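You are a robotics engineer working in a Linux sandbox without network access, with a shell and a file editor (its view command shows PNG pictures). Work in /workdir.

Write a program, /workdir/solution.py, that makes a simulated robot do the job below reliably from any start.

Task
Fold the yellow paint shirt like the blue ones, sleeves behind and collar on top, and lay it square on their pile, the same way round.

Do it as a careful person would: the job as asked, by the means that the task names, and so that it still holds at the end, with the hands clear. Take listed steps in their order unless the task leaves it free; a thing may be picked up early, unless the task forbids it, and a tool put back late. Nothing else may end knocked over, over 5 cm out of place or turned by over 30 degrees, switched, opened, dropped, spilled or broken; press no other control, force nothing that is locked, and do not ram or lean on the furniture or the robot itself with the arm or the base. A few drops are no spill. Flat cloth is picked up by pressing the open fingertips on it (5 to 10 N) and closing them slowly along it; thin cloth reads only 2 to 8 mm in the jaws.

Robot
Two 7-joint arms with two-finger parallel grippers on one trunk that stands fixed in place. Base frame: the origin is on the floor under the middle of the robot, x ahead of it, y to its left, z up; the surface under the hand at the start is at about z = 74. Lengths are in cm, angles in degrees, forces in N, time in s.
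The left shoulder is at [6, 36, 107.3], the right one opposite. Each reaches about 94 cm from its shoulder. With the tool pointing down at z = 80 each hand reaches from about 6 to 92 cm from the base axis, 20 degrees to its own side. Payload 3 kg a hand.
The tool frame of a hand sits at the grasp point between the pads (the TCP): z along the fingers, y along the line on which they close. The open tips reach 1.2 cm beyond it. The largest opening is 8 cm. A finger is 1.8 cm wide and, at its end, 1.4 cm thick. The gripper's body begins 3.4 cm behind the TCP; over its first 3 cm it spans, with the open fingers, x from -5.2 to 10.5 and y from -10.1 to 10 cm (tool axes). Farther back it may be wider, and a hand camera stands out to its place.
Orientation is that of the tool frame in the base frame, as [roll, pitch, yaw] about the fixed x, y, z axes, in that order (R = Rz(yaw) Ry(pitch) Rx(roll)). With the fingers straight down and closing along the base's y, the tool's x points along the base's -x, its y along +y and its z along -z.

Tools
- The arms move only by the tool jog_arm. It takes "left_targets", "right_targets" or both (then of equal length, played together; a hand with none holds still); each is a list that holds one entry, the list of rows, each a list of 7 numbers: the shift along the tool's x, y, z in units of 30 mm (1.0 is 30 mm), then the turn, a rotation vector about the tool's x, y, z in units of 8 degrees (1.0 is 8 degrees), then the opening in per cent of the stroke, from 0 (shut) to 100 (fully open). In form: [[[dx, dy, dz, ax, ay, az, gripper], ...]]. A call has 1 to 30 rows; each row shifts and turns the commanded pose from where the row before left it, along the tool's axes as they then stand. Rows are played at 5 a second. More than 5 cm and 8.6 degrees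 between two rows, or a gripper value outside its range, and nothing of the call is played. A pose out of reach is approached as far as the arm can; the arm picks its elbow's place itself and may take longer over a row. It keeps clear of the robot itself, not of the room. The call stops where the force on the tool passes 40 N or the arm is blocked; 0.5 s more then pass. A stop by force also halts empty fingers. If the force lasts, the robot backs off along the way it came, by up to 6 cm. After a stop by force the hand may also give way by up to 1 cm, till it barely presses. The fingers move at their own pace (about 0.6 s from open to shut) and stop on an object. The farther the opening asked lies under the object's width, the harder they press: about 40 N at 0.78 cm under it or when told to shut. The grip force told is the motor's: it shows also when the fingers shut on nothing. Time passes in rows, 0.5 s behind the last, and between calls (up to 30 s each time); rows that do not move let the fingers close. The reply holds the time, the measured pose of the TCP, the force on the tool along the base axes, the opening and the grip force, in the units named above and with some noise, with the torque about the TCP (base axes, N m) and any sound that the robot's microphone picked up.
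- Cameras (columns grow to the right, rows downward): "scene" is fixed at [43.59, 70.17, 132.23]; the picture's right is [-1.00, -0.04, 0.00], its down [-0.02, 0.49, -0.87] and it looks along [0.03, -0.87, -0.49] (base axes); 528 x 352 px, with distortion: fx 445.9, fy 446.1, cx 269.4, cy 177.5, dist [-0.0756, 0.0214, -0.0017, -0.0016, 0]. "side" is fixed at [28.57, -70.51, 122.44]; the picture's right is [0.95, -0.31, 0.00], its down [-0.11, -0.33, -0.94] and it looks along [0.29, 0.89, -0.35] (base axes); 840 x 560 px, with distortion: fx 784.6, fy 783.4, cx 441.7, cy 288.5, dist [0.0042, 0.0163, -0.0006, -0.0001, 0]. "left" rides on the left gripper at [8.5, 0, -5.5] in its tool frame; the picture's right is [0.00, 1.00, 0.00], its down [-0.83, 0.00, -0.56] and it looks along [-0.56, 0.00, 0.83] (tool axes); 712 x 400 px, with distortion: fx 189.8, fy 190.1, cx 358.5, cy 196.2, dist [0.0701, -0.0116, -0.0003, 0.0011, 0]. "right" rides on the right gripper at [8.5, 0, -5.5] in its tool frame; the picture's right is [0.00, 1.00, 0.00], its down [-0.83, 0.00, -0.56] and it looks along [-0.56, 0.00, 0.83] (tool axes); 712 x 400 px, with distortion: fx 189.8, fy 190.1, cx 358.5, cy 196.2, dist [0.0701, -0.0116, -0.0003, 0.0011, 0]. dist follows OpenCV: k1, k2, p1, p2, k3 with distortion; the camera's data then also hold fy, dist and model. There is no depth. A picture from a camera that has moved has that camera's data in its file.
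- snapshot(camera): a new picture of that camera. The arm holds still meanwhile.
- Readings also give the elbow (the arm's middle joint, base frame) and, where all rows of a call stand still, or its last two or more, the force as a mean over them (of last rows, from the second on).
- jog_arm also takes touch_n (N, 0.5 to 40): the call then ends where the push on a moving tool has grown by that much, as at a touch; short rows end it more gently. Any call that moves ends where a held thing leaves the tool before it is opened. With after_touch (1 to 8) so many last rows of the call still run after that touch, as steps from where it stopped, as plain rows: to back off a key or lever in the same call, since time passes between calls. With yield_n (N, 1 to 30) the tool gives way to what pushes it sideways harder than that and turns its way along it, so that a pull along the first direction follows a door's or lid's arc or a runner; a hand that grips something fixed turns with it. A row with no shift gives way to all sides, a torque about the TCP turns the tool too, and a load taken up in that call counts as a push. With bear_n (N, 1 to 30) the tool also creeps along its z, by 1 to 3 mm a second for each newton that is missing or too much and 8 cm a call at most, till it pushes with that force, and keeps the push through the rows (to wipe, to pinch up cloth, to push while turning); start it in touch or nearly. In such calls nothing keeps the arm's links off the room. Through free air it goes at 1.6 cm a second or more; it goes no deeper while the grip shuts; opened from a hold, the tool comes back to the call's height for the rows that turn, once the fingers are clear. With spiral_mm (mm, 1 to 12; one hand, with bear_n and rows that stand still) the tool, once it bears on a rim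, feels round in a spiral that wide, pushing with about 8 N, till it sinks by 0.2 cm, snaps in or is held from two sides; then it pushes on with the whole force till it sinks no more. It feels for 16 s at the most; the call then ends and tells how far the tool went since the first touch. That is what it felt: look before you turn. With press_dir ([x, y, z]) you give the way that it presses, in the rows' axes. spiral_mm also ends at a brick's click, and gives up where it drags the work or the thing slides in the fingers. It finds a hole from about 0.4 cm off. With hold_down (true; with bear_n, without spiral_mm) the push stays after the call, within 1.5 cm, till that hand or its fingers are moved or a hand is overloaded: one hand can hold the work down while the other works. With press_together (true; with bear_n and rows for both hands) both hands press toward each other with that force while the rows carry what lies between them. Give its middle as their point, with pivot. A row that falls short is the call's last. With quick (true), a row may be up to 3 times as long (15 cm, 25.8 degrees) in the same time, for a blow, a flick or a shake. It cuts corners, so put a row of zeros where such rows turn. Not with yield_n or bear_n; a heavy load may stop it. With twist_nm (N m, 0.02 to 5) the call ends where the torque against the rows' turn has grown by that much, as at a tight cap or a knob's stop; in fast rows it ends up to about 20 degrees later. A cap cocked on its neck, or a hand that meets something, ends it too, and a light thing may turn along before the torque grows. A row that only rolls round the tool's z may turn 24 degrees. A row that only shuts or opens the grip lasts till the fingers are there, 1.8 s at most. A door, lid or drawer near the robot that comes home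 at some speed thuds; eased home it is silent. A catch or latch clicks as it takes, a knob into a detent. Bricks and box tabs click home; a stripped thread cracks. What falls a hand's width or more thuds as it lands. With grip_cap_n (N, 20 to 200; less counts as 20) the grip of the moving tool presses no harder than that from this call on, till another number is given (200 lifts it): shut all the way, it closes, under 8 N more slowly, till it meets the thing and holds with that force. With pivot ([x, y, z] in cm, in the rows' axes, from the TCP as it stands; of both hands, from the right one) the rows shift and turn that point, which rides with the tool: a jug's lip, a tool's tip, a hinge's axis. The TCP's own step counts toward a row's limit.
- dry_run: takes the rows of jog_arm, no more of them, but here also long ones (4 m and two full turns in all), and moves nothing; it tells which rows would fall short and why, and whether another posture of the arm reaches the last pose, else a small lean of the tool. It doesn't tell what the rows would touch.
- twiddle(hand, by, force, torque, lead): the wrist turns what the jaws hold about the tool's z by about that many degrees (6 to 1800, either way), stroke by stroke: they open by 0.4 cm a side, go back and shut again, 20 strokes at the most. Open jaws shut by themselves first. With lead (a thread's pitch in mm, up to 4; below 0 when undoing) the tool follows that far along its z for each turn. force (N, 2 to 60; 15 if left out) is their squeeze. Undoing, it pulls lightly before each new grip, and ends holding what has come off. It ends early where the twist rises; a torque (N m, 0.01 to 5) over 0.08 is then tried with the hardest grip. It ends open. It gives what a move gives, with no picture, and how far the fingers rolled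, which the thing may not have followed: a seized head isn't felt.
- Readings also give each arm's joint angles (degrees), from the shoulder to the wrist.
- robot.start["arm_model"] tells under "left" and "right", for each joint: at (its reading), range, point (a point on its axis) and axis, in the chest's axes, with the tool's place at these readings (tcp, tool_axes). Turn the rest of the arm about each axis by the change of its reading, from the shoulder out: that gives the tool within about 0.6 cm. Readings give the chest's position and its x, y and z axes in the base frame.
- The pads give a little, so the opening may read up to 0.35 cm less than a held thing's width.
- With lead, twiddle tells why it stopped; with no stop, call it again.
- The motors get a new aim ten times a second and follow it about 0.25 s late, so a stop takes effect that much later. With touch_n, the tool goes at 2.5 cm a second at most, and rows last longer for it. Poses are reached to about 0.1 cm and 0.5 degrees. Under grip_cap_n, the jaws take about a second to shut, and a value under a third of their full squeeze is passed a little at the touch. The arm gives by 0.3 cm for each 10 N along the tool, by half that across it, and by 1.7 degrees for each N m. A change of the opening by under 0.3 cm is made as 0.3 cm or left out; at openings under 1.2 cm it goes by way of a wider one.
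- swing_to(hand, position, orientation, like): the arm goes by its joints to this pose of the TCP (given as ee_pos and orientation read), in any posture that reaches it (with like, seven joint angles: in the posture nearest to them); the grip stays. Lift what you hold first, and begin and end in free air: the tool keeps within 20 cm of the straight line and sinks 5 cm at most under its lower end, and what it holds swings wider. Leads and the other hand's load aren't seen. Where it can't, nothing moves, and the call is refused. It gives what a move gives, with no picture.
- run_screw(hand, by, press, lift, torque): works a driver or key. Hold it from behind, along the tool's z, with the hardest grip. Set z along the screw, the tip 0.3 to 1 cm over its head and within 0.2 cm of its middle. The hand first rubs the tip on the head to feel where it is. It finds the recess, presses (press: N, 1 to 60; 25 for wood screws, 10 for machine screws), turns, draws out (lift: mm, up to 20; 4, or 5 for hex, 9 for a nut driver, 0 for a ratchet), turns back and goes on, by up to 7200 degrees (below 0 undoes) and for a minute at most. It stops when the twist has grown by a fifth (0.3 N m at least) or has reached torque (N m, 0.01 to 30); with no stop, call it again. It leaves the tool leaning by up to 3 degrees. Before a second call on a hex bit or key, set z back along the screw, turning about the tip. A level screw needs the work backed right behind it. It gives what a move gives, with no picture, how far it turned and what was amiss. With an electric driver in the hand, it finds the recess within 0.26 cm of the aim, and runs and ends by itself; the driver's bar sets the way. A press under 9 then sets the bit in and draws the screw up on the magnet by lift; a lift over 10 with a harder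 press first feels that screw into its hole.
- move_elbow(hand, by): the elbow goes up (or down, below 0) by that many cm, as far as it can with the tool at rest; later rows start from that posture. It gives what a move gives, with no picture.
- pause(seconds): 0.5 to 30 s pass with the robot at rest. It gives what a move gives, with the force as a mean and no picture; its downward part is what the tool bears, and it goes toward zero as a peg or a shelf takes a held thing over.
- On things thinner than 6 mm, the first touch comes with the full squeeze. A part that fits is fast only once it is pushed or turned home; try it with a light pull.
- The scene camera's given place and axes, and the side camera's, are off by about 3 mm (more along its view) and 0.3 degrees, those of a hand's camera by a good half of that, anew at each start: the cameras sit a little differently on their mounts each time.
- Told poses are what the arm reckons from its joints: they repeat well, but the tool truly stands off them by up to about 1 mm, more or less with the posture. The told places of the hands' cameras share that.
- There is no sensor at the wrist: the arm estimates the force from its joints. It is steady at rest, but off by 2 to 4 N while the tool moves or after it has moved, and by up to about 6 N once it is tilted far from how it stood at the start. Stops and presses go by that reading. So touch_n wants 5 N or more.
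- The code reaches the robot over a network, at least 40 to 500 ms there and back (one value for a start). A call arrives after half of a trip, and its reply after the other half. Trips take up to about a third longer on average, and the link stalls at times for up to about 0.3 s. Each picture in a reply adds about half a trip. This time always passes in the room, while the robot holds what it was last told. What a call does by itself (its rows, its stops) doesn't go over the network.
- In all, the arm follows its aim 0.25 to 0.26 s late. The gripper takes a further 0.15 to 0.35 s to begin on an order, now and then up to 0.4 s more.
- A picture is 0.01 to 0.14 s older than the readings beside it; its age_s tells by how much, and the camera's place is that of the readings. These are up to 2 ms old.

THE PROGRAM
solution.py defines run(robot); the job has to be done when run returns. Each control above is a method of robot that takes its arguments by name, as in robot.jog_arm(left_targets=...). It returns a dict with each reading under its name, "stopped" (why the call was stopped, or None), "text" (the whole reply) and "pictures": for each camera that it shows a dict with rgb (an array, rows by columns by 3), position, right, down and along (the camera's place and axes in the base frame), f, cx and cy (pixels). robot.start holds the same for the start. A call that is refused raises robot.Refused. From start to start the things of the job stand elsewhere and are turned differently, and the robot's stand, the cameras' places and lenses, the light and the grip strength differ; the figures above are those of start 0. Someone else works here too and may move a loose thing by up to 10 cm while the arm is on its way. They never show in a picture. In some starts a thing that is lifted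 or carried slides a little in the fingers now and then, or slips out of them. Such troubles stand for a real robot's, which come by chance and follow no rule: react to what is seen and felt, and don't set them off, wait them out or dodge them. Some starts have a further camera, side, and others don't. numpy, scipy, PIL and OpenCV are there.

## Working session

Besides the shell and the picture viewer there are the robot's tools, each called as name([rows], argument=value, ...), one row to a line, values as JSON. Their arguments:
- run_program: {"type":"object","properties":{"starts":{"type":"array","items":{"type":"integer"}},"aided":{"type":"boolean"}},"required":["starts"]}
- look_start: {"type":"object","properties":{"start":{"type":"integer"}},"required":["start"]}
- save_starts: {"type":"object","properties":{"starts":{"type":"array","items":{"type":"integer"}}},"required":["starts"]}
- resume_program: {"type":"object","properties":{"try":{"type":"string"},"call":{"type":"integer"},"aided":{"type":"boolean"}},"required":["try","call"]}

Start 0 reads:
t: 0.0
left_ee_pos: [57.56, 30.42, 104.28]
left_orientation: [180.0, 0.0, -179.9]
left_ft_force: [0.0, 0.0, 0.0]
left_wrist_torque: [0.0, 0.0, 0.0]
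left_finger_gap: 8.0
left_gripper_force: 0.0
left_joint angles: [5.0, -3.1, 1.2, 126.6, 0.1, 56.5, 6.2]
left_elbow: [12.5, 35.29, 139.31]
right_ee_pos: [62.8, -27.67, 99.16]
right_orientation: [-180.0, 0.0, -180.0]
right_ft_force: [0.0, 0.0, 0.0]
right_wrist_torque: [0.0, 0.0, 0.0]
right_finger_gap: 8.0
right_gripper_force: 0.1
right_joint angles: [4.6, 9.4, 3.8, 118.8, -0.8, 51.7, 8.9]
right_elbow: [19.2, -34.4, 137.09]
chest position: [0.01, -0.01, 107.29]
chest axes: [[1.0, 0.0004, 0.0], [-0.0004, 1.0, 0.0], [0.0, 0.0, 1.0]]
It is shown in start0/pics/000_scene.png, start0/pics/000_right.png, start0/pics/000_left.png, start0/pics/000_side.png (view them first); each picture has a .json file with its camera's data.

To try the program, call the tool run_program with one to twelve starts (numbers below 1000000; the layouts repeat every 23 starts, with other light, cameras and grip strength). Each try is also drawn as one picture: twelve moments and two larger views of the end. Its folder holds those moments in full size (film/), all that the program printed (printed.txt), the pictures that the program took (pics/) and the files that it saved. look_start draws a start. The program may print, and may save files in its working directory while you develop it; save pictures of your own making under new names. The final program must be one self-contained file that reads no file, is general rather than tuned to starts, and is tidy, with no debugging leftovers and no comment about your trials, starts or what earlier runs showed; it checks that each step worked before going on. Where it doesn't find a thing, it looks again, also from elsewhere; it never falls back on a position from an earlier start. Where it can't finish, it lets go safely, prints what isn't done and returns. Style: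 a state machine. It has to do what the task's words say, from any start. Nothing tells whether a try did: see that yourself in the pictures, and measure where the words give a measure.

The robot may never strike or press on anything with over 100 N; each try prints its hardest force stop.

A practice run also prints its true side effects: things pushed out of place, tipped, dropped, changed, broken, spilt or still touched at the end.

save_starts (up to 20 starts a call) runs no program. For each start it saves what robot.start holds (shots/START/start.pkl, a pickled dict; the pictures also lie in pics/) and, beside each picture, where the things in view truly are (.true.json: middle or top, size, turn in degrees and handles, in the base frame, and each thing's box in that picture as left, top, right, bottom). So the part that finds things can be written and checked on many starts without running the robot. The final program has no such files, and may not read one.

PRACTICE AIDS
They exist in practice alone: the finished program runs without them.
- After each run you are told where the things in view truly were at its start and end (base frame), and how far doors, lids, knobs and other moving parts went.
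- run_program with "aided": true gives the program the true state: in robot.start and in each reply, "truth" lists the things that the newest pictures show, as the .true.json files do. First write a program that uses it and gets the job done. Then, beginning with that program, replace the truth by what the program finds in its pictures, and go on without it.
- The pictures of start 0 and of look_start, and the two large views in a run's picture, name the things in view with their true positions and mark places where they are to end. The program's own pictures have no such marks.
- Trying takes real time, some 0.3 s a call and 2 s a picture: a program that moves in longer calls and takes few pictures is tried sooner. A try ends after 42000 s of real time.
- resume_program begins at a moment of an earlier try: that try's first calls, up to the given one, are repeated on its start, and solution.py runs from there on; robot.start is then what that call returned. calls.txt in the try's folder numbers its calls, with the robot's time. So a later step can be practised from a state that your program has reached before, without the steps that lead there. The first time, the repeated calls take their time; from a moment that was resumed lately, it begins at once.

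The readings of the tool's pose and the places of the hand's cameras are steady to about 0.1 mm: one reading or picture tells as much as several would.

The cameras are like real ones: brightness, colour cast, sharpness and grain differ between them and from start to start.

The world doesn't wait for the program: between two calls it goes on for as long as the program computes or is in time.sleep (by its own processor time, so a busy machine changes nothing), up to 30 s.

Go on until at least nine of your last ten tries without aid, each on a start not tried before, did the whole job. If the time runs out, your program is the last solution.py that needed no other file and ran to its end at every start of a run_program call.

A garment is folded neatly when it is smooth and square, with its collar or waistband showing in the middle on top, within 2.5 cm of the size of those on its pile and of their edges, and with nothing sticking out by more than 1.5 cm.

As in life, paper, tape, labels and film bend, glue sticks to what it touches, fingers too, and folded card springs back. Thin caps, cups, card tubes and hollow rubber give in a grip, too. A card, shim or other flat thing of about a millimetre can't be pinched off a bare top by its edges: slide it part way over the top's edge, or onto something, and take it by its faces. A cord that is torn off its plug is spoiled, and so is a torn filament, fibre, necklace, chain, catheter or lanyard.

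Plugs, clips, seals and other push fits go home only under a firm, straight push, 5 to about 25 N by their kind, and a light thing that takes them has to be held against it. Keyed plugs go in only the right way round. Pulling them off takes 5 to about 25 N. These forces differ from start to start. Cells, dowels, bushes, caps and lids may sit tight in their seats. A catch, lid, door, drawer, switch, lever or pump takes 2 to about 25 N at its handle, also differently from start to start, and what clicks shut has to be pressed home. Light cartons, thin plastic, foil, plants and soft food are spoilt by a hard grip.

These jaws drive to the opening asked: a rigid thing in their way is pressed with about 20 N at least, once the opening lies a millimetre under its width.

```bash
cd /workdir; ls -laR . | head -50; cat start0/pics/*.json; nproc; free -g; python3 -c "import cv2, scipy, numpy; print(cv2.__version__, scipy.__version__, numpy.__version__)"; pip list 2>/dev/null
```

```text
.:
total 16
drwxr-xr-x  4 agent agent 4096 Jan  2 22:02 .
drwxr-xr-x 22 root  root  4096 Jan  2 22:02 ..
drwxr-xr-x  2 agent agent 4096 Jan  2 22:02 pics
drwxr-xr-x  3 agent agent 4096 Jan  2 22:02 start0

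./pics:
total 8
drwxr-xr-x 2 agent agent 4096 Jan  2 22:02 .
drwxr-xr-x 4 agent agent 4096 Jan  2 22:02 ..

./start0:
total 12
drwxr-xr-x 3 agent agent 4096 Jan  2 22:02 .
drwxr-xr-x 4 agent agent 4096 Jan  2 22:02 ..
drwxr-xr-x 2 agent agent 4096 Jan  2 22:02 pics

./start0/pics:
total 1392
drwxr-xr-x 2 agent agent   4096 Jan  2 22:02 .
drwxr-xr-x 3 agent agent   4096 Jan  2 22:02 ..
-rw-r--r-- 1 agent agent    274 Jan  1  1970 000_left.json
-rw-r--r-- 1 agent agent 281915 Jan  1  1970 000_left.png
-rw-r--r-- 1 agent agent    271 Jan  1  1970 000_right.json
-rw-r--r-- 1 agent agent 310850 Jan  1  1970 000_right.png
-rw-r--r-- 1 agent agent    276 Jan  1  1970 000_scene.json
-rw-r--r-- 1 agent agent 241241 Jan  1  1970 000_scene.png
-rw-r--r-- 1 agent agent    274 Jan  1  1970 000_side.json
-rw-r--r-- 1 agent agent 565054 Jan  1  1970 000_side.png
{"position": [48.99, 30.54, 109.68], "right": [-0.0007, 1.0, -0.0024], "down": [0.8273, 0.0019, 0.5618], "along": [0.5618, -0.0016, -0.8273], "f": 189.8, "cx": 358.5, "cy": 196.2, "fy": 190.1, "dist": [0.0701, -0.0116, -0.0003, 0.0011, 0], "model": "radial", "age_s": 0.107}{"position": [54.42, -27.72, 104.5], "right": [-0.0001, 1.0, -0.0024], "down": [0.827, 0.0015, 0.5622], "along": [0.5622, -0.002, -0.827], "f": 189.8, "cx": 358.5, "cy": 196.2, "fy": 190.1, "dist": [0.0701, -0.0116, -0.0003, 0.0011, 0], "model": "radial", "age_s": 0.125}{"position": [43.59, 70.17, 132.23], "right": [-0.9993, -0.0373, 0.0], "down": [-0.0184, 0.4945, -0.869], "along": [0.0324, -0.8684, -0.4949], "f": 445.9, "cx": 269.4, "cy": 177.5, "fy": 446.1, "dist": [-0.0756, 0.0214, -0.0017, -0.0016, 0], "model": "radial", "age_s": 0.109}{"position": [28.57, -70.51, 122.44], "right": [0.95, -0.3121, 0.0], "down": [-0.1093, -0.3327, -0.9367], "along": [0.2924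, 0.8899, -0.3502], "f": 784.6, "cx": 441.7, "cy": 288.5, "fy": 783.4, "dist": [0.0042, 0.0163, -0.0006, -0.0001, 0], "model": "radial", "age_s": 0.122}2
               total        used        free      shared  buff/cache   available
Mem:               3           0           3           0           0           3
Swap:              0           0           0
4.12.0 1.16.1 2.3.5
```

View /workdir/start0/pics/000_scene.png

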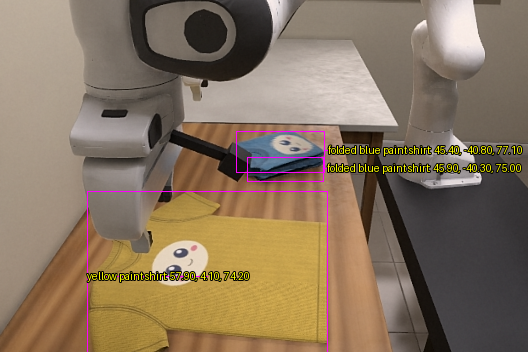

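View /workdir/start0/pics/000_side.png

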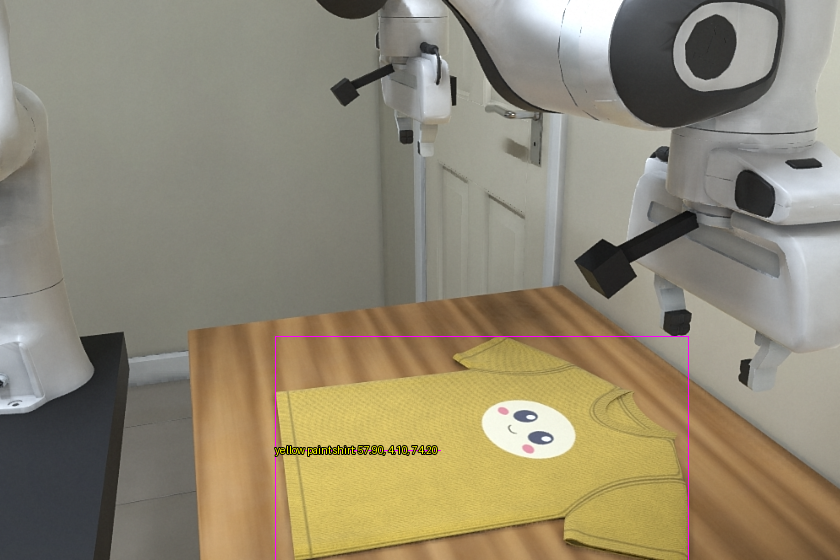

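View /workdir/start0/pics/000_left.png

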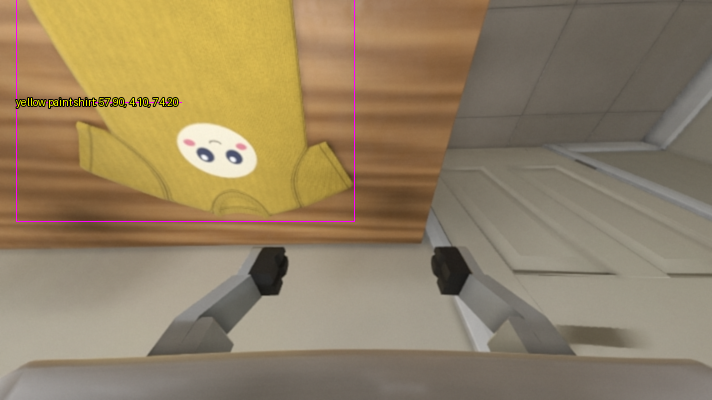

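View /workdir/start0/pics/000_right.png

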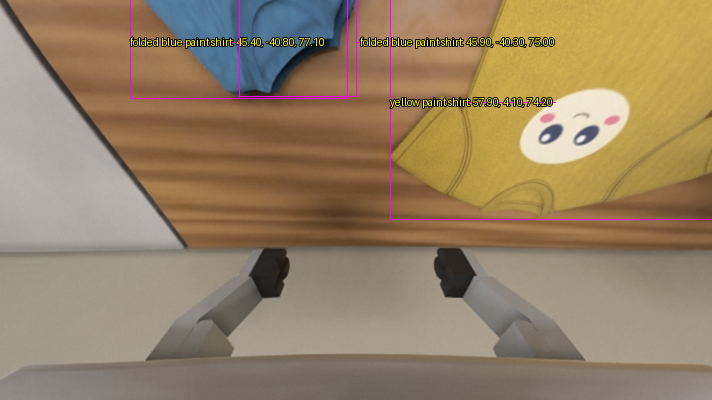

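save_starts(starts=[0,1,2,3,4,5,6,7,8,9,10,11])

```text
shots/0: start.pkl, pics/000_scene.true.json, pics/000_right.true.json, pics/000_left.true.json, pics/000_side.true.json
shots/1: start.pkl, pics/000_scene.true.json, pics/000_right.true.json, pics/000_left.true.json, pics/000_side.true.json
shots/2: start.pkl, pics/000_scene.true.json, pics/000_right.true.json, pics/000_left.true.json, pics/000_side.true.json
shots/3: start.pkl, pics/000_scene.true.json, pics/000_right.true.json, pics/000_left.true.json, pics/000_side.true.json
shots/4: start.pkl, pics/000_scene.true.json, pics/000_right.true.json, pics/000_left.true.json, pics/000_side.true.json
shots/5: start.pkl, pics/000_scene.true.json, pics/000_right.true.json, pics/000_left.true.json, pics/000_side.true.json
shots/6: start.pkl, pics/000_scene.true.json, pics/000_right.true.json, pics/000_left.true.json, pics/000_side.true.json
shots/7: start.pkl, pics/000_scene.true.json, pics/000_right.true.json, pics/000_left.true.json, pics/000_side.true.json
shots/8: start.pkl, pics/000_scene.true.json, pics/000_right.true.json, pics/000_left.true.json, pics/000_side.true.json
shots/9: start.pkl, pics/000_scene.true.json, pics/000_right.true.json, pics/000_left.true.json, pics/000_side.true.json
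shots/10: start.pkl, pics/000_scene.true.json, pics/000_right.true.json, pics/000_left.true.json, pics/000_side.true.json
shots/11: start.pkl, pics/000_scene.true.json, pics/000_right.true.json, pics/000_left.true.json, pics/000_side.true.json
```

```bash
cd /workdir; ls shots/0 shots/0/pics; cat shots/0/pics/*.true.json; python3 -c "
import pickle
d=pickle.load(open('shots/0/start.pkl','rb'))
for k,v in d.items():
    if k=='pictures':
        for c,p in v.items(): print(c,{a:(b if a!='rgb' else b.shape) for a,b in p.items()})
    else: print(k,':',v)
"
for i in 0 1 2 3 4 5 6 7 8 9 10 11; do echo $i; cat shots/$i/pics/000_scene.true.json; echo; done
```

```text
shots/0:
pics
start.pkl

shots/0/pics:
000_left.json
000_left.png
000_left.true.json
000_right.json
000_right.png
000_right.true.json
000_scene.json
000_scene.png
000_scene.true.json
000_side.json
000_side.png
000_side.true.json
{"time_s": 0.0, "things": [{"name": "yellow paint shirt", "centre": [57.9, 4.1, 74.2], "corners": [[33.7, -11.0, 74.2], [67.6, -21.9, 74.3], [71.1, 28.5, 74.3], [35.9, 22.3, 74.2]], "top_z": 74.8, "own_corners": [[35.9, 22.3, 74.2], [33.7, -11.0, 74.2], [67.6, -21.9, 74.3], [71.1, 28.5, 74.3]], "lies_open": 1.0, "neck": [78.1, 2.7, 74.2], "box": [16, -16, 354, 221]}, {"name": "folded blue paint shirt", "centre": [45.4, -40.8, 77.1], "size": [18.9, 22.9, 2.1], "yaw": -59.0, "tilt": 0, "foot_top_z": [76.1, 78.2]}, {"name": "folded blue paint shirt", "centre": [45.9, -40.3, 75.0], "size": [18.9, 22.9, 2.1], "yaw": -61.0, "tilt": 0, "foot_top_z": [73.8, 76.2]}]}{"time_s": 0.0, "things": [{"name": "yellow paint shirt", "centre": [57.9, 4.1, 74.2], "corners": [[33.7, -11.0, 74.2], [67.6, -21.9, 74.3], [71.1, 28.5, 74.3], [35.9, 22.3, 74.2]], "top_z": 74.8, "own_corners": [[35.9, 22.3, 74.2],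 [33.7, -11.0, 74.2], [67.6, -21.9, 74.3], [71.1, 28.5, 74.3]], "lies_open": 1.0, "neck": [78.1, 2.7, 74.2], "box": [390, -15, 743, 219]}, {"name": "folded blue paint shirt", "centre": [45.4, -40.8, 77.1], "size": [18.9, 22.9, 2.1], "yaw": -59.0, "tilt": 0, "foot_top_z": [76.1, 78.2], "box": [130, -16, 347, 98]}, {"name": "folded blue paint shirt", "centre": [45.9, -40.3, 75.0], "size": [18.9, 22.9, 2.1], "yaw": -61.0, "tilt": 0, "foot_top_z": [73.8, 76.2], "box": [239, -12, 356, 96]}]}{"time_s": 0.0, "things": [{"name": "yellow paint shirt", "centre": [57.9, 4.1, 74.2], "corners": [[33.7, -11.0, 74.2], [67.6, -21.9, 74.3], [71.1, 28.5, 74.3], [35.9, 22.3, 74.2]], "top_z": 74.8, "own_corners": [[35.9, 22.3, 74.2], [33.7, -11.0, 74.2], [67.6, -21.9, 74.3], [71.1, 28.5, 74.3]], "lies_open": 1.0, "neck": [78.1, 2.7, 74.2], "box": [87, 191, 327, 363]}, {"name": "folded blue paint shirt", "centre": [45.4, -40.8, 77.1], "size": [18.9, 22.9, 2.1], "yaw": -59.0, "tilt": 0, "foot_top_z": [76.1, 78.2], "box": [236, 131, 324, 172]}, {"name": "folded blue paint shirt", "centre": [45.9, -40.3, 75.0], "size": [18.9, 22.9, 2.1], "yaw": -61.0, "tilt": 0, "foot_top_z": [73.8, 76.2], "box": [247, 157, 323, 181]}]}{"time_s": 0.0, "things": [{"name": "yellow paint shirt", "centre": [57.9, 4.1, 74.2], "corners": [[33.7, -11.0, 74.2], [67.6, -21.9, 74.3], [71.1, 28.5, 74.3], [35.9, 22.3, 74.2]], "top_z": 74.8, "own_corners": [[35.9, 22.3, 74.2], [33.7, -11.0, 74.2], [67.6, -21.9, 74.3], [71.1, 28.5, 74.3]], "lies_open": 1.0, "neck": [78.1, 2.7, 74.2], "box": [275, 336, 688, 567]}, {"name": "folded blue paint shirt", "centre": [45.4, -40.8, 77.1], "size": [18.9, 22.9, 2.1], "yaw": -59.0, "tilt": 0, "foot_top_z": [76.1, 78.2]}, {"name": "folded blue paint shirt", "centre": [45.9, -40.3, 75.0],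 "size": [18.9, 22.9, 2.1], "yaw": -61.0, "tilt": 0, "foot_top_z": [73.8, 76.2]}]}stopped : None
text : t: 0.0
left_ee_pos: [57.56, 30.42, 104.28]
left_orientation: [180.0, 0.0, -179.9]
left_ft_force: [0.0, 0.0, 0.0]
left_wrist_torque: [0.0, 0.0, 0.0]
left_finger_gap: 8.0
left_gripper_force: 0.0
left_joint angles: [5.0, -3.1, 1.2, 126.6, 0.1, 56.5, 6.2]
left_elbow: [12.5, 35.29, 139.31]
right_ee_pos: [62.8, -27.67, 99.16]
right_orientation: [-180.0, 0.0, -180.0]
right_ft_force: [0.0, 0.0, 0.0]
right_wrist_torque: [0.0, 0.0, 0.0]
right_finger_gap: 8.0
right_gripper_force: 0.1
right_joint angles: [4.6, 9.4, 3.8, 118.8, -0.8, 51.7, 8.9]
right_elbow: [19.2, -34.4, 137.09]
chest position: [0.01, -0.01, 107.29]
chest axes: [[1.0, 0.0004, 0.0], [-0.0004, 1.0, 0.0], [0.0, 0.0, 1.0]]
t : 0.0
left_ee_pos : [57.56, 30.42, 104.28]
left_orientation : [180.0, 0.0, -179.9]
left_ft_force : [0.0, 0.0, 0.0]
left_wrist_torque : [0.0, 0.0, 0.0]
left_finger_gap : 8.0
left_gripper_force : 0.0
left_joint angles : [5.0, -3.1, 1.2, 126.6, 0.1, 56.5, 6.2]
left_elbow : [12.5, 35.29, 139.31]
right_ee_pos : [62.8, -27.67, 99.16]
right_orientation : [-180.0, 0.0, -180.0]
right_ft_force : [0.0, 0.0, 0.0]
right_wrist_torque : [0.0, 0.0, 0.0]
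right_finger_gap : 8.0
right_gripper_force : 0.1
right_joint angles : [4.6, 9.4, 3.8, 118.8, -0.8, 51.7, 8.9]
right_elbow : [19.2, -34.4, 137.09]
chest position : [0.01, -0.01, 107.29]
chest axes : [[1.0, 0.0004, 0.0], [-0.0004, 1.0, 0.0], [0.0, 0.0, 1.0]]
scene {'position': array([ 43.59,  70.17, 132.23]), 'right': array([-0.9993, -0.0373,  0.    ]), 'down': array([-0.0184,  0.4945, -0.869 ]), 'along': array([ 0.0324, -0.8684, -0.4949]), 'f': 445.9, 'cx': 269.4, 'cy': 177.5, 'fy': 446.1, 'dist': array([-0.0756,  0.0214, -0.0017, -0.0016,  0.    ]), 'model': 'radial', 'age_s': 0.109, 'rgb': (352, 528, 3)}
right {'position': array([ 54.42, -27.72, 104.5 ]), 'right': array([-1.0e-04,  1.0e+00, -2.4e-03]), 'down': array([0.827 , 0.0015, 0.5622]), 'along': array([ 0.5622, -0.002 , -0.827 ]), 'f': 189.8, 'cx': 358.5, 'cy': 196.2, 'fy': 190.1, 'dist': array([ 0.0701, -0.0116, -0.0003,  0.0011,  0.    ]), 'model': 'radial', 'age_s': 0.125, 'rgb': (400, 712, 3)}
left {'position': array([ 48.99,  30.54, 109.68]), 'right': array([-7.0e-04,  1.0e+00, -2.4e-03]), 'down': array([0.8273, 0.0019, 0.5618]), 'along': array([ 0.5618, -0.0016, -0.8273]), 'f': 189.8, 'cx': 358.5, 'cy': 196.2, 'fy': 190.1, 'dist': array([ 0.0701, -0.0116, -0.0003,  0.0011,  0.    ]), 'model': 'radial', 'age_s': 0.107, 'rgb': (400, 712, 3)}
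side {'position': array([ 28.57, -70.51, 122.44]), 'right': array([ 0.95  , -0.3121,  0.    ]), 'down': array([-0.1093, -0.3327, -0.9367]), 'along': array([ 0.2924,  0.8899, -0.3502]), 'f': 784.6, 'cx': 441.7, 'cy': 288.5, 'fy': 783.4, 'dist': array([ 0.0042,  0.0163, -0.0006, -0.0001,  0.    ]), 'model': 'radial', 'age_s': 0.122, 'rgb': (560, 840, 3)}
arm_model : {'left': {'at': [4.97, -3.13, 1.23, 126.64, 0.08, 56.49, 6.19], 'range': [[-164.0, 164.0], [-99.0, 99.0], [-164.0, 164.0], [6.0, 174.0], [-164.0, 164.0], [-33.0, 179.0], [-209.0, 119.0]], 'point': [[6.0, 36.0, 0.0], [6.0, 36.0, 0.0], [4.28, 36.15, 31.55], [12.47, 35.26, 32.0], [48.83, 31.33, 17.68], [48.83, 31.33, 17.68], [57.58, 30.39, 6.98]], 'axis': [[0.0, 0.0, -1.0], [0.0866, 0.9962, 0.0], [0.0544, -0.0047, -0.9985], [0.1079, 0.9942, 0.0012], [-0.829, 0.0893, 0.552], [0.1071, 0.9942, 0.0], [-0.0001, 0.0, 1.0]], 'slides': [False, False, False, False, False, False, False], 'tcp': [57.58, 30.39, -3.02], 'tool_axes': [[-1.0, -0.0007, -0.0001], [-0.0007, 1.0, 0.0], [0.0001, 0.0, -1.0]]}, 'right': {'at': [4.63, 9.42, 3.81, 118.83, -0.79, 51.74, 8.85], 'range': [[-164.0, 164.0], [-99.0, 99.0], [-164.0, 164.0], [6.0, 174.0], [-164.0, 164.0], [-33.0, 179.0], [-209.0, 119.0]], 'point': [[6.0, -36.0, 0.0], [6.0, -36.0, 0.0], [11.16, -35.58, 31.17], [19.21, -34.38, 29.83], [54.07, -29.05, 12.54], [54.07, -29.05, 12.54], [62.77, -27.69, 1.85]], 'axis': [[0.0, 0.0, 1.0], [-0.0807, 0.9967, 0.0], [0.1632, 0.0132, 0.9865], [-0.1458, 0.9893, 0.0109], [0.7761, 0.1212, -0.6188], [-0.1543, 0.988, 0.0], [0.0004, 0.0001, -1.0]], 'slides': [False, False, False, False, False, False, False], 'tcp': [62.77, -27.69, -8.15], 'tool_axes': [[-1.0, -0.0004, -0.0004], [-0.0004, 1.0, 0.0001], [0.0004, 0.0001, -1.0]]}}
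0
{"time_s": 0.0, "things": [{"name": "yellow paint shirt", "centre": [57.9, 4.1, 74.2], "corners": [[33.7, -11.0, 74.2], [67.6, -21.9, 74.3], [71.1, 28.5, 74.3], [35.9, 22.3, 74.2]], "top_z": 74.8, "own_corners": [[35.9, 22.3, 74.2], [33.7, -11.0, 74.2], [67.6, -21.9, 74.3], [71.1, 28.5, 74.3]], "lies_open": 1.0, "neck": [78.1, 2.7, 74.2], "box": [87, 191, 327, 363]}, {"name": "folded blue paint shirt", "centre": [45.4, -40.8, 77.1], "size": [18.9, 22.9, 2.1], "yaw": -59.0, "tilt": 0, "foot_top_z": [76.1, 78.2], "box": [236, 131, 324, 172]}, {"name": "folded blue paint shirt", "centre": [45.9, -40.3, 75.0], "size": [18.9, 22.9, 2.1], "yaw": -61.0, "tilt": 0, "foot_top_z": [73.8, 76.2], "box": [247, 157, 323, 181]}]}
1
{"time_s": 0.0, "things": [{"name": "yellow paint shirt", "centre": [51.0, 15.9, 74.2], "corners": [[27.0, 31.3, 74.2], [28.7, -2.0, 74.2], [63.7, -8.8, 74.3], [61.2, 41.6, 74.3]], "top_z": 74.8, "own_corners": [[27.0, 31.3, 74.2], [28.7, -2.0, 74.2], [63.7, -8.8, 74.3], [61.2, 41.6, 74.3]], "lies_open": 1.0, "neck": [71.3, 16.9, 74.2], "box": [110, 179, 396, 362]}, {"name": "folded blue paint shirt", "centre": [47.5, -37.7, 77.1], "size": [18.9, 22.9, 2.1], "yaw": -117.0, "tilt": 0, "foot_top_z": [76.1, 78.2], "box": [106, 90, 199, 136]}, {"name": "folded blue paint shirt", "centre": [48.4, -37.3, 75.0], "size": [18.9, 22.9, 2.1], "yaw": -119.0, "tilt": 0, "foot_top_z": [73.8, 76.2], "box": [106, 110, 197, 143]}]}
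2
{"time_s": 0.0, "things": [{"name": "yellow paint shirt", "centre": [53.1, 6.8, 74.2], "corners": [[27.8, 19.9, 74.2], [32.6, -13.1, 74.2], [68.1, -16.5, 74.3], [60.8, 33.4, 74.3]], "top_z": 74.8, "own_corners": [[27.8, 19.9, 74.2], [32.6, -13.1, 74.2], [68.1, -16.5, 74.3], [60.8, 33.4, 74.3]], "lies_open": 1.0, "neck": [73.2, 9.8, 74.2], "box": [78, 162, 333, 363]}, {"name": "folded blue paint shirt", "centre": [53.1, -45.6, 77.1], "size": [18.9, 22.9, 2.1], "yaw": -62.0, "tilt": 0, "foot_top_z": [76.1, 78.2], "box": [227, 75, 318, 120]}, {"name": "folded blue paint shirt", "centre": [53.7, -45.2, 75.0], "size": [18.9, 22.9, 2.1], "yaw": -64.0, "tilt": 0, "foot_top_z": [73.8, 76.2], "box": [226, 96, 316, 128]}]}
3
{"time_s": 0.0, "things": [{"name": "yellow paint shirt", "centre": [58.2, 4.5, 74.2], "corners": [[33.3, -9.5, 74.2], [66.8, -21.9, 74.3], [72.4, 28.2, 74.3], [37.1, 23.6, 74.2]], "top_z": 74.8, "own_corners": [[37.1, 23.6, 74.2], [33.3, -9.5, 74.2], [66.8, -21.9, 74.3], [72.4, 28.2, 74.3]], "lies_open": 1.0, "neck": [78.4, 2.2, 74.2], "box": [134, 161, 385, 362]}, {"name": "folded blue paint shirt", "centre": [55.5, -41.2, 77.1], "size": [18.9, 22.9, 2.1], "yaw": -75.0, "tilt": 0, "foot_top_z": [76.1, 78.2], "box": [106, 58, 226, 145]}, {"name": "folded blue paint shirt", "centre": [56.5, -39.9, 75.0], "size": [18.9, 22.9, 2.1], "yaw": -78.0, "tilt": 0, "foot_top_z": [73.8, 76.2], "box": [109, 97, 227, 154]}]}
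4
{"time_s": 0.0, "things": [{"name": "yellow paint shirt", "centre": [55.7, 6.9, 74.2], "corners": [[30.2, -5.9, 74.2], [63.1, -19.8, 74.3], [71.0, 30.0, 74.3], [35.4, 27.0, 74.2]], "top_z": 74.8, "own_corners": [[35.4, 27.0, 74.2], [30.2, -5.9, 74.2], [63.1, -19.8, 74.3], [71.0, 30.0, 74.3]], "lies_open": 1.0, "neck": [75.7, 3.7, 74.2], "box": [179, 167, 398, 353]}, {"name": "folded blue paint shirt", "centre": [53.1, -42.8, 77.1], "size": [18.9, 22.9, 2.1], "yaw": -63.0, "tilt": 0, "foot_top_z": [76.1, 78.2]}, {"name": "folded blue paint shirt", "centre": [53.7, -42.3, 75.0], "size": [18.9, 22.9, 2.1], "yaw": -66.0, "tilt": 0, "foot_top_z": [73.8, 76.2]}]}
5
{"time_s": 0.0, "things": [{"name": "yellow paint shirt", "centre": [59.4, 7.8, 74.2], "corners": [[32.5, 17.2, 74.2], [41.9, -14.8, 74.2], [77.6, -13.2, 74.3], [63.2, 35.2, 74.3]], "top_z": 74.8, "own_corners": [[32.5, 17.2, 74.2], [41.9, -14.8, 74.2], [77.6, -13.2, 74.3], [63.2, 35.2, 74.3]], "lies_open": 1.0, "neck": [78.8, 13.5, 74.2], "box": [194, 176, 377, 295]}, {"name": "folded blue paint shirt", "centre": [48.1, -35.0, 77.1], "size": [18.9, 22.9, 2.1], "yaw": -117.0, "tilt": 0, "foot_top_z": [76.1, 78.2], "box": [256, 309, 360, 363]}, {"name": "folded blue paint shirt", "centre": [49.0, -34.6, 75.0], "size": [18.9, 22.9, 2.1], "yaw": -119.0, "tilt": 0, "foot_top_z": [73.8, 76.2], "box": [354, 325, 362, 361]}]}
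6
{"time_s": 0.0, "things": [{"name": "yellow paint shirt", "centre": [49.6, 0.6, 74.2], "corners": [[26.0, -15.3, 74.2], [60.3, -25.0, 74.3], [61.9, 25.5, 74.3], [27.0, 18.0, 74.2]], "top_z": 74.8, "own_corners": [[27.0, 18.0, 74.2], [26.0, -15.3, 74.2], [60.3, -25.0, 74.3], [61.9, 25.5, 74.3]], "lies_open": 1.0, "neck": [69.9, 0.0, 74.2], "box": [110, 190, 371, 362]}, {"name": "folded blue paint shirt", "centre": [43.7, -43.1, 77.1], "size": [18.9, 22.9, 2.1], "yaw": -94.0, "tilt": 0, "foot_top_z": [76.1, 78.2], "box": [366, 352, 406, 362]}, {"name": "folded blue paint shirt", "centre": [44.6, -43.2, 75.0], "size": [18.9, 22.9, 2.1], "yaw": -97.0, "tilt": 0, "foot_top_z": [73.8, 76.2]}]}
7
{"time_s": 0.0, "things": [{"name": "yellow paint shirt", "centre": [58.6, 10.4, 74.2], "corners": [[30.9, 17.4, 74.2], [43.1, -13.6, 74.2], [78.4, -9.0, 74.3], [60.0, 38.0, 74.3]], "top_z": 74.9, "own_corners": [[30.9, 17.4, 74.2], [43.1, -13.6, 74.2], [78.4, -9.0, 74.3], [60.0, 38.0, 74.3]], "lies_open": 1.0, "neck": [77.5, 17.7, 74.2], "box": [72, 148, 351, 362]}, {"name": "folded blue paint shirt", "centre": [49.5, -37.3, 77.1], "size": [18.9, 22.9, 2.1], "yaw": -65.0, "tilt": 0, "foot_top_z": [76.1, 78.2], "box": [102, 51, 208, 124]}, {"name": "folded blue paint shirt", "centre": [50.2, -36.6, 75.0], "size": [18.9, 22.9, 2.1], "yaw": -68.0, "tilt": 0, "foot_top_z": [73.8, 76.2], "box": [105, 80, 210, 133]}]}
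8
{"time_s": 0.0, "things": [{"name": "yellow paint shirt", "centre": [56.1, 5.5, 74.2], "corners": [[30.5, -7.0, 74.2], [63.2, -21.3, 74.3], [71.6, 28.5, 74.3], [36.0, 25.8, 74.2]], "top_z": 74.8, "own_corners": [[36.0, 25.8, 74.2], [30.5, -7.0, 74.2], [63.2, -21.3, 74.3], [71.6, 28.5, 74.3]], "lies_open": 1.0, "neck": [76.1, 2.1, 74.2], "box": [113, 186, 353, 345]}, {"name": "folded blue paint shirt", "centre": [52.9, -41.6, 77.1], "size": [18.9, 22.9, 2.1], "yaw": -93.0, "tilt": 0, "foot_top_z": [76.1, 78.2], "box": [353, 304, 504, 362]}, {"name": "folded blue paint shirt", "centre": [53.9, -41.6, 75.0], "size": [18.9, 22.9, 2.1], "yaw": -96.0, "tilt": 0, "foot_top_z": [73.8, 76.2]}]}
9
{"time_s": 0.0, "things": [{"name": "yellow paint shirt", "centre": [56.3, 12.5, 74.2], "corners": [[28.9, 4.5, 74.2], [58.7, -15.1, 74.3], [75.5, 32.5, 74.3], [40.0, 35.9, 74.2]], "top_z": 74.9, "own_corners": [[40.0, 35.9, 74.2], [28.9, 4.5, 74.2], [58.7, -15.1, 74.3], [75.5, 32.5, 74.3]], "lies_open": 1.0, "neck": [75.4, 5.8, 74.2], "box": [147, 205, 384, 362]}, {"name": "folded blue paint shirt", "centre": [47.5, -37.7, 77.1], "size": [18.9, 22.9, 2.1], "yaw": -90.0, "tilt": 0, "foot_top_z": [76.1, 78.2]}, {"name": "folded blue paint shirt", "centre": [48.5, -37.4, 75.0], "size": [18.9, 22.9, 2.1], "yaw": -92.0, "tilt": 0, "foot_top_z": [73.8, 76.2]}]}
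10
{"time_s": 0.0, "things": [{"name": "yellow paint shirt", "centre": [51.3, -7.8, 74.2], "corners": [[28.6, 9.4, 74.2], [27.7, -23.8, 74.2], [62.1, -33.3, 74.3], [63.4, 17.1, 74.3]], "top_z": 74.8, "own_corners": [[28.6, 9.4, 74.2], [27.7, -23.8, 74.2], [62.1, -33.3, 74.3], [63.4, 17.1, 74.3]], "lies_open": 1.0, "neck": [71.6, -8.3, 74.2], "box": [152, 190, 402, 350]}, {"name": "folded blue paint shirt", "centre": [43.3, -48.7, 77.1], "size": [18.9, 22.9, 2.1], "yaw": -95.0, "tilt": 0, "foot_top_z": [76.1, 78.2], "box": [316, 153, 406, 195]}, {"name": "folded blue paint shirt", "centre": [44.3, -48.9, 75.0], "size": [18.9, 22.9, 2.1], "yaw": -98.0, "tilt": 0, "foot_top_z": [73.8, 76.2], "box": [314, 175, 403, 202]}]}
11
{"time_s": 0.0, "things": [{"name": "yellow paint shirt", "centre": [54.7, 6.6, 74.2], "corners": [[28.5, -4.8, 74.2], [60.5, -20.5, 74.3], [71.3, 28.8, 74.3], [35.6, 27.8, 74.2]], "top_z": 74.8, "own_corners": [[35.6, 27.8, 74.2], [28.5, -4.8, 74.2], [60.5, -20.5, 74.3], [71.3, 28.8, 74.3]], "lies_open": 1.0, "neck": [74.5, 2.2, 74.2], "box": [61, 181, 365, 362]}, {"name": "folded blue paint shirt", "centre": [50.0, -44.2, 77.1], "size": [18.9, 22.9, 2.1], "yaw": -100.0, "tilt": 0, "foot_top_z": [76.1, 78.2], "box": [281, 113, 377, 162]}, {"name": "folded blue paint shirt", "centre": [51.0, -44.4, 75.0], "size": [18.9, 22.9, 2.1], "yaw": -103.0, "tilt": 0, "foot_top_z": [73.8, 76.2], "box": [278, 136, 373, 170]}]}
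```

save_starts(starts=[12,13,14,15,16,17,18,19,20,21,22])

```text
shots/12: start.pkl, pics/000_scene.true.json, pics/000_right.true.json, pics/000_left.true.json, pics/000_side.true.json
shots/13: start.pkl, pics/000_scene.true.json, pics/000_right.true.json, pics/000_left.true.json, pics/000_side.true.json
shots/14: start.pkl, pics/000_scene.true.json, pics/000_right.true.json, pics/000_left.true.json, pics/000_side.true.json
shots/15: start.pkl, pics/000_scene.true.json, pics/000_right.true.json, pics/000_left.true.json, pics/000_side.true.json
shots/16: start.pkl, pics/000_scene.true.json, pics/000_right.true.json, pics/000_left.true.json, pics/000_side.true.json
shots/17: start.pkl, pics/000_scene.true.json, pics/000_right.true.json, pics/000_left.true.json, pics/000_side.true.json
shots/18: start.pkl, pics/000_scene.true.json, pics/000_right.true.json, pics/000_left.true.json, pics/000_side.true.json
shots/19: start.pkl, pics/000_scene.true.json, pics/000_right.true.json, pics/000_left.true.json, pics/000_side.true.json
shots/20: start.pkl, pics/000_scene.true.json, pics/000_right.true.json, pics/000_left.true.json, pics/000_side.true.json
shots/21: start.pkl, pics/000_scene.true.json, pics/000_right.true.json, pics/000_left.true.json, pics/000_side.true.json
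shots/22: start.pkl, pics/000_scene.true.json, pics/000_right.true.json, pics/000_left.true.json, pics/000_side.true.json
```

```bash
cd /workdir; mkdir -p dev; cat > dev/summ.py <<'E'
import json,pickle,numpy as np,cv2
ims=[]
for i in range(23):
    d=pickle.load(open(f'shots/{i}/start.pkl','rb'))
    t=json.load(open(f'shots/{i}/pics/000_scene.true.json'))['things']
    y=[a for a in t if 'yellow' in a['name']][0]
    b=[a for a in t if 'blue' in a['name']]
    c=np.array(y['centre']);n=np.array(y['neck']);oc=np.array(y['own_corners'])
    ang=np.degrees(np.arctan2(*(n-c)[[1,0]]))
    hem=(oc[0]+oc[1])/2
    print(i,'c',c,'ang %.0f'%ang,'L %.1f W %.1f S %.1f'%(np.linalg.norm(n-hem),np.linalg.norm(oc[0]-oc[1]),np.linalg.norm(oc[2]-oc[3])),[(a['centre'],a['size'],a['yaw']) for a in b][0],len(b),[a['name'] for a in t if 'shirt' not in a['name']],list(d['pictures']),d['left_ee_pos'],d['right_ee_pos'],d['chest position'],d['pictures']['scene']['position'])
    ims.append(cv2.resize(d['pictures']['scene']['rgb'][:,:,::-1],(396,264)))
ims.append(ims[0]*0)
cv2.imwrite('dev/m1.png',np.vstack([np.hstack(ims[r*4:r*4+4]) for r in range(6)]))
E
python3 dev/summ.py
```

```text
0 c [57.9  4.1 74.2] ang -4 L 43.4 W 33.4 S 50.5 ([45.4, -40.8, 77.1], [18.9, 22.9, 2.1], -59.0) 2 [] ['scene', 'right', 'left', 'side'] [57.56, 30.42, 104.28] [62.8, -27.67, 99.16] [0.01, -0.01, 107.29] [ 43.59  70.17 132.23]
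1 c [51.  15.9 74.2] ang 3 L 43.5 W 33.3 S 50.5 ([47.5, -37.7, 77.1], [18.9, 22.9, 2.1], -117.0) 2 [] ['scene', 'right', 'left', 'side'] [41.91, 30.94, 99.64] [55.02, -16.7, 106.3] [-0.0, -0.01, 107.31] [ 67.06  56.44 143.39]
2 c [53.1  6.8 74.2] ang 8 L 43.5 W 33.3 S 50.4 ([53.1, -45.6, 77.1], [18.9, 22.9, 2.1], -62.0) 2 [] ['scene', 'right', 'left', 'side'] [50.58, 20.4, 105.75] [52.51, -20.78, 106.01] [0.0, -0.0, 107.3] [ 29.58  54.48 139.04]
3 c [58.2  4.5 74.2] ang -6 L 43.5 W 33.3 S 50.4 ([55.5, -41.2, 77.1], [18.9, 22.9, 2.1], -75.0) 2 [] ['scene', 'right', 'left', 'side'] [55.85, 19.28, 97.34] [50.34, -15.87, 99.91] [-0.01, 0.0, 107.29] [ 74.68  29.36 145.13]
4 c [55.7  6.9 74.2] ang -9 L 43.4 W 33.3 S 50.4 ([53.1, -42.8, 77.1], [18.9, 22.9, 2.1], -63.0) 2 [] ['scene', 'right', 'left', 'side'] [52.26, 31.07, 100.45] [61.74, -19.61, 107.68] [0.0, 0.0, 107.31] [ 31.86 -51.38 145.61]
5 c [59.4  7.8 74.2] ang 16 L 43.4 W 33.4 S 50.5 ([48.1, -35.0, 77.1], [18.9, 22.9, 2.1], -117.0) 2 [] ['scene', 'right', 'left', 'side'] [48.73, 21.24, 102.88] [62.93, -25.22, 106.7] [-0.0, 0.01, 107.31] [ 21.08 -87.68 161.1 ]
6 c [49.6  0.6 74.2] ang -2 L 43.4 W 33.3 S 50.5 ([43.7, -43.1, 77.1], [18.9, 22.9, 2.1], -94.0) 2 [] ['scene', 'right', 'left', 'side'] [59.14, 23.97, 99.51] [61.87, -29.92, 105.67] [-0.0, -0.02, 107.3] [ 11.45 -61.47 135.1 ]
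7 c [58.6 10.4 74.2] ang 21 L 43.5 W 33.3 S 50.5 ([49.5, -37.3, 77.1], [18.9, 22.9, 2.1], -65.0) 2 [] ['scene', 'right', 'left', 'side'] [46.81, 28.42, 107.47] [54.7, -20.58, 107.33] [-0.01, 0.01, 107.29] [ 66.83  48.45 148.95]
8 c [56.1  5.5 74.2] ang -10 L 43.5 W 33.3 S 50.5 ([52.9, -41.6, 77.1], [18.9, 22.9, 2.1], -93.0) 2 [] ['scene', 'right', 'left', 'side'] [52.62, 19.85, 104.96] [58.87, -24.97, 107.55] [0.0, -0.01, 107.3] [  3.87 -53.58 133.53]
9 c [56.3 12.5 74.2] ang -19 L 43.4 W 33.3 S 50.5 ([47.5, -37.7, 77.1], [18.9, 22.9, 2.1], -90.0) 2 [] ['scene', 'right', 'left', 'side'] [58.24, 38.58, 107.28] [66.63, -19.54, 104.21] [-0.0, 0.02, 107.31] [ 33.7  -57.91 136.7 ]
10 c [51.3 -7.8 74.2] ang -1 L 43.5 W 33.2 S 50.4 ([43.3, -48.7, 77.1], [18.9, 22.9, 2.1], -95.0) 2 [] ['scene', 'right', 'left', 'side'] [59.56, 21.96, 105.1] [58.97, -33.49, 100.58] [0.02, -0.0, 107.31] [ 22.2   60.82 130.09]
11 c [54.7  6.6 74.2] ang -13 L 43.5 W 33.4 S 50.5 ([50.0, -44.2, 77.1], [18.9, 22.9, 2.1], -100.0) 2 [] ['scene', 'right', 'left', 'side'] [51.13, 24.32, 105.93] [53.68, -19.44, 98.72] [-0.01, 0.0, 107.29] [ 20.46  55.35 138.01]
12 c [53.8  3.6 74.2] ang -5 L 43.4 W 33.3 S 50.5 ([45.1, -36.7, 77.1], [18.9, 22.9, 2.1], -100.0) 2 [] ['scene', 'right', 'left', 'side'] [47.96, 23.19, 105.95] [54.79, -28.64, 102.01] [-0.0, -0.0, 107.31] [ 71.51 -62.36 127.92]
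13 c [52.2  3.5 74.2] ang 2 L 43.5 W 33.2 S 50.4 ([51.4, -38.4, 77.1], [18.9, 22.9, 2.1], -89.0) 2 [] ['scene', 'right', 'left', 'side'] [55.64, 28.63, 101.35] [62.93, -25.14, 98.1] [-0.02, -0.01, 107.29] [ 21.58  56.62 141.85]
14 c [52.3  2.6 74.2] ang -1 L 43.5 W 33.3 S 50.4 ([54.1, -46.3, 77.1], [18.9, 22.9, 2.1], -107.0) 2 [] ['scene', 'right', 'left', 'side'] [59.22, 20.01, 107.87] [60.7, -19.56, 108.17] [-0.01, 0.01, 107.29] [ 38.57  65.69 129.43]
15 c [54.2  0.7 74.2] ang 1 L 43.5 W 33.3 S 50.4 ([60.7, -50.6, 77.1], [18.9, 22.9, 2.1], -85.0) 2 [] ['scene', 'right', 'left', 'side'] [61.41, 19.72, 107.09] [46.6, -21.6, 98.04] [0.02, -0.0, 107.31] [ 11.29  79.4  157.24]
16 c [50.7  1.7 74.2] ang 2 L 43.4 W 33.3 S 50.2 ([53.8, -41.3, 77.1], [18.9, 22.9, 2.1], -64.0) 2 [] ['scene', 'right', 'left', 'side'] [57.17, 24.91, 98.61] [64.62, -20.99, 105.11] [-0.01, -0.01, 107.3] [ 38.76 -54.05 144.82]
17 c [53.6 14.8 74.2] ang 0 L 43.5 W 33.3 S 50.4 ([53.7, -36.7, 77.1], [18.9, 22.9, 2.1], -113.0) 2 [] ['scene', 'right', 'left', 'side'] [56.22, 31.81, 100.05] [48.21, -5.41, 101.46] [0.01, 0.0, 107.29] [ 11.77  61.31 132.4 ]
18 c [55.5  0.7 74.2] ang -10 L 43.5 W 33.3 S 50.4 ([47.0, -44.4, 77.1], [18.9, 22.9, 2.1], -77.0) 2 [] ['scene', 'right', 'left', 'side'] [45.52, 23.71, 97.64] [54.85, -17.11, 97.53] [-0.01, 0.01, 107.29] [ 43.01 -53.69 132.99]
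19 c [57.3 11.1 74.2] ang 3 L 43.4 W 33.3 S 50.5 ([52.8, -39.5, 77.1], [18.9, 22.9, 2.1], -108.0) 2 [] ['scene', 'right', 'left', 'side'] [54.17, 33.35, 104.14] [51.05, -15.81, 103.04] [0.02, 0.0, 107.28] [ 16.26  63.7  136.03]
20 c [53.5  7.8 74.2] ang -9 L 43.4 W 33.3 S 50.5 ([42.6, -40.3, 77.1], [18.9, 22.9, 2.1], -75.0) 2 [] ['scene', 'right', 'left', 'side'] [51.71, 23.36, 107.29] [53.73, -22.18, 100.59] [0.0, -0.01, 107.31] [ 22.2  -49.34 144.33]
21 c [57.6 -6.1 74.2] ang 3 L 43.5 W 33.3 S 50.5 ([42.6, -40.2, 77.1], [18.9, 22.9, 2.1], -87.0) 2 [] ['scene', 'right', 'left', 'side'] [51.07, 21.17, 108.06] [52.41, -23.86, 102.34] [0.02, 0.02, 107.31] [ 22.15  57.63 132.24]
22 c [57.1  7.4 74.2] ang 11 L 43.4 W 33.3 S 50.5 ([51.5, -39.3, 77.1], [18.9, 22.9, 2.1], -110.0) 2 [] ['scene', 'right', 'left', 'side'] [53.52, 31.71, 106.05] [61.33, -24.49, 107.92] [0.0, -0.02, 107.31] [ 23.01  65.88 139.98]
```

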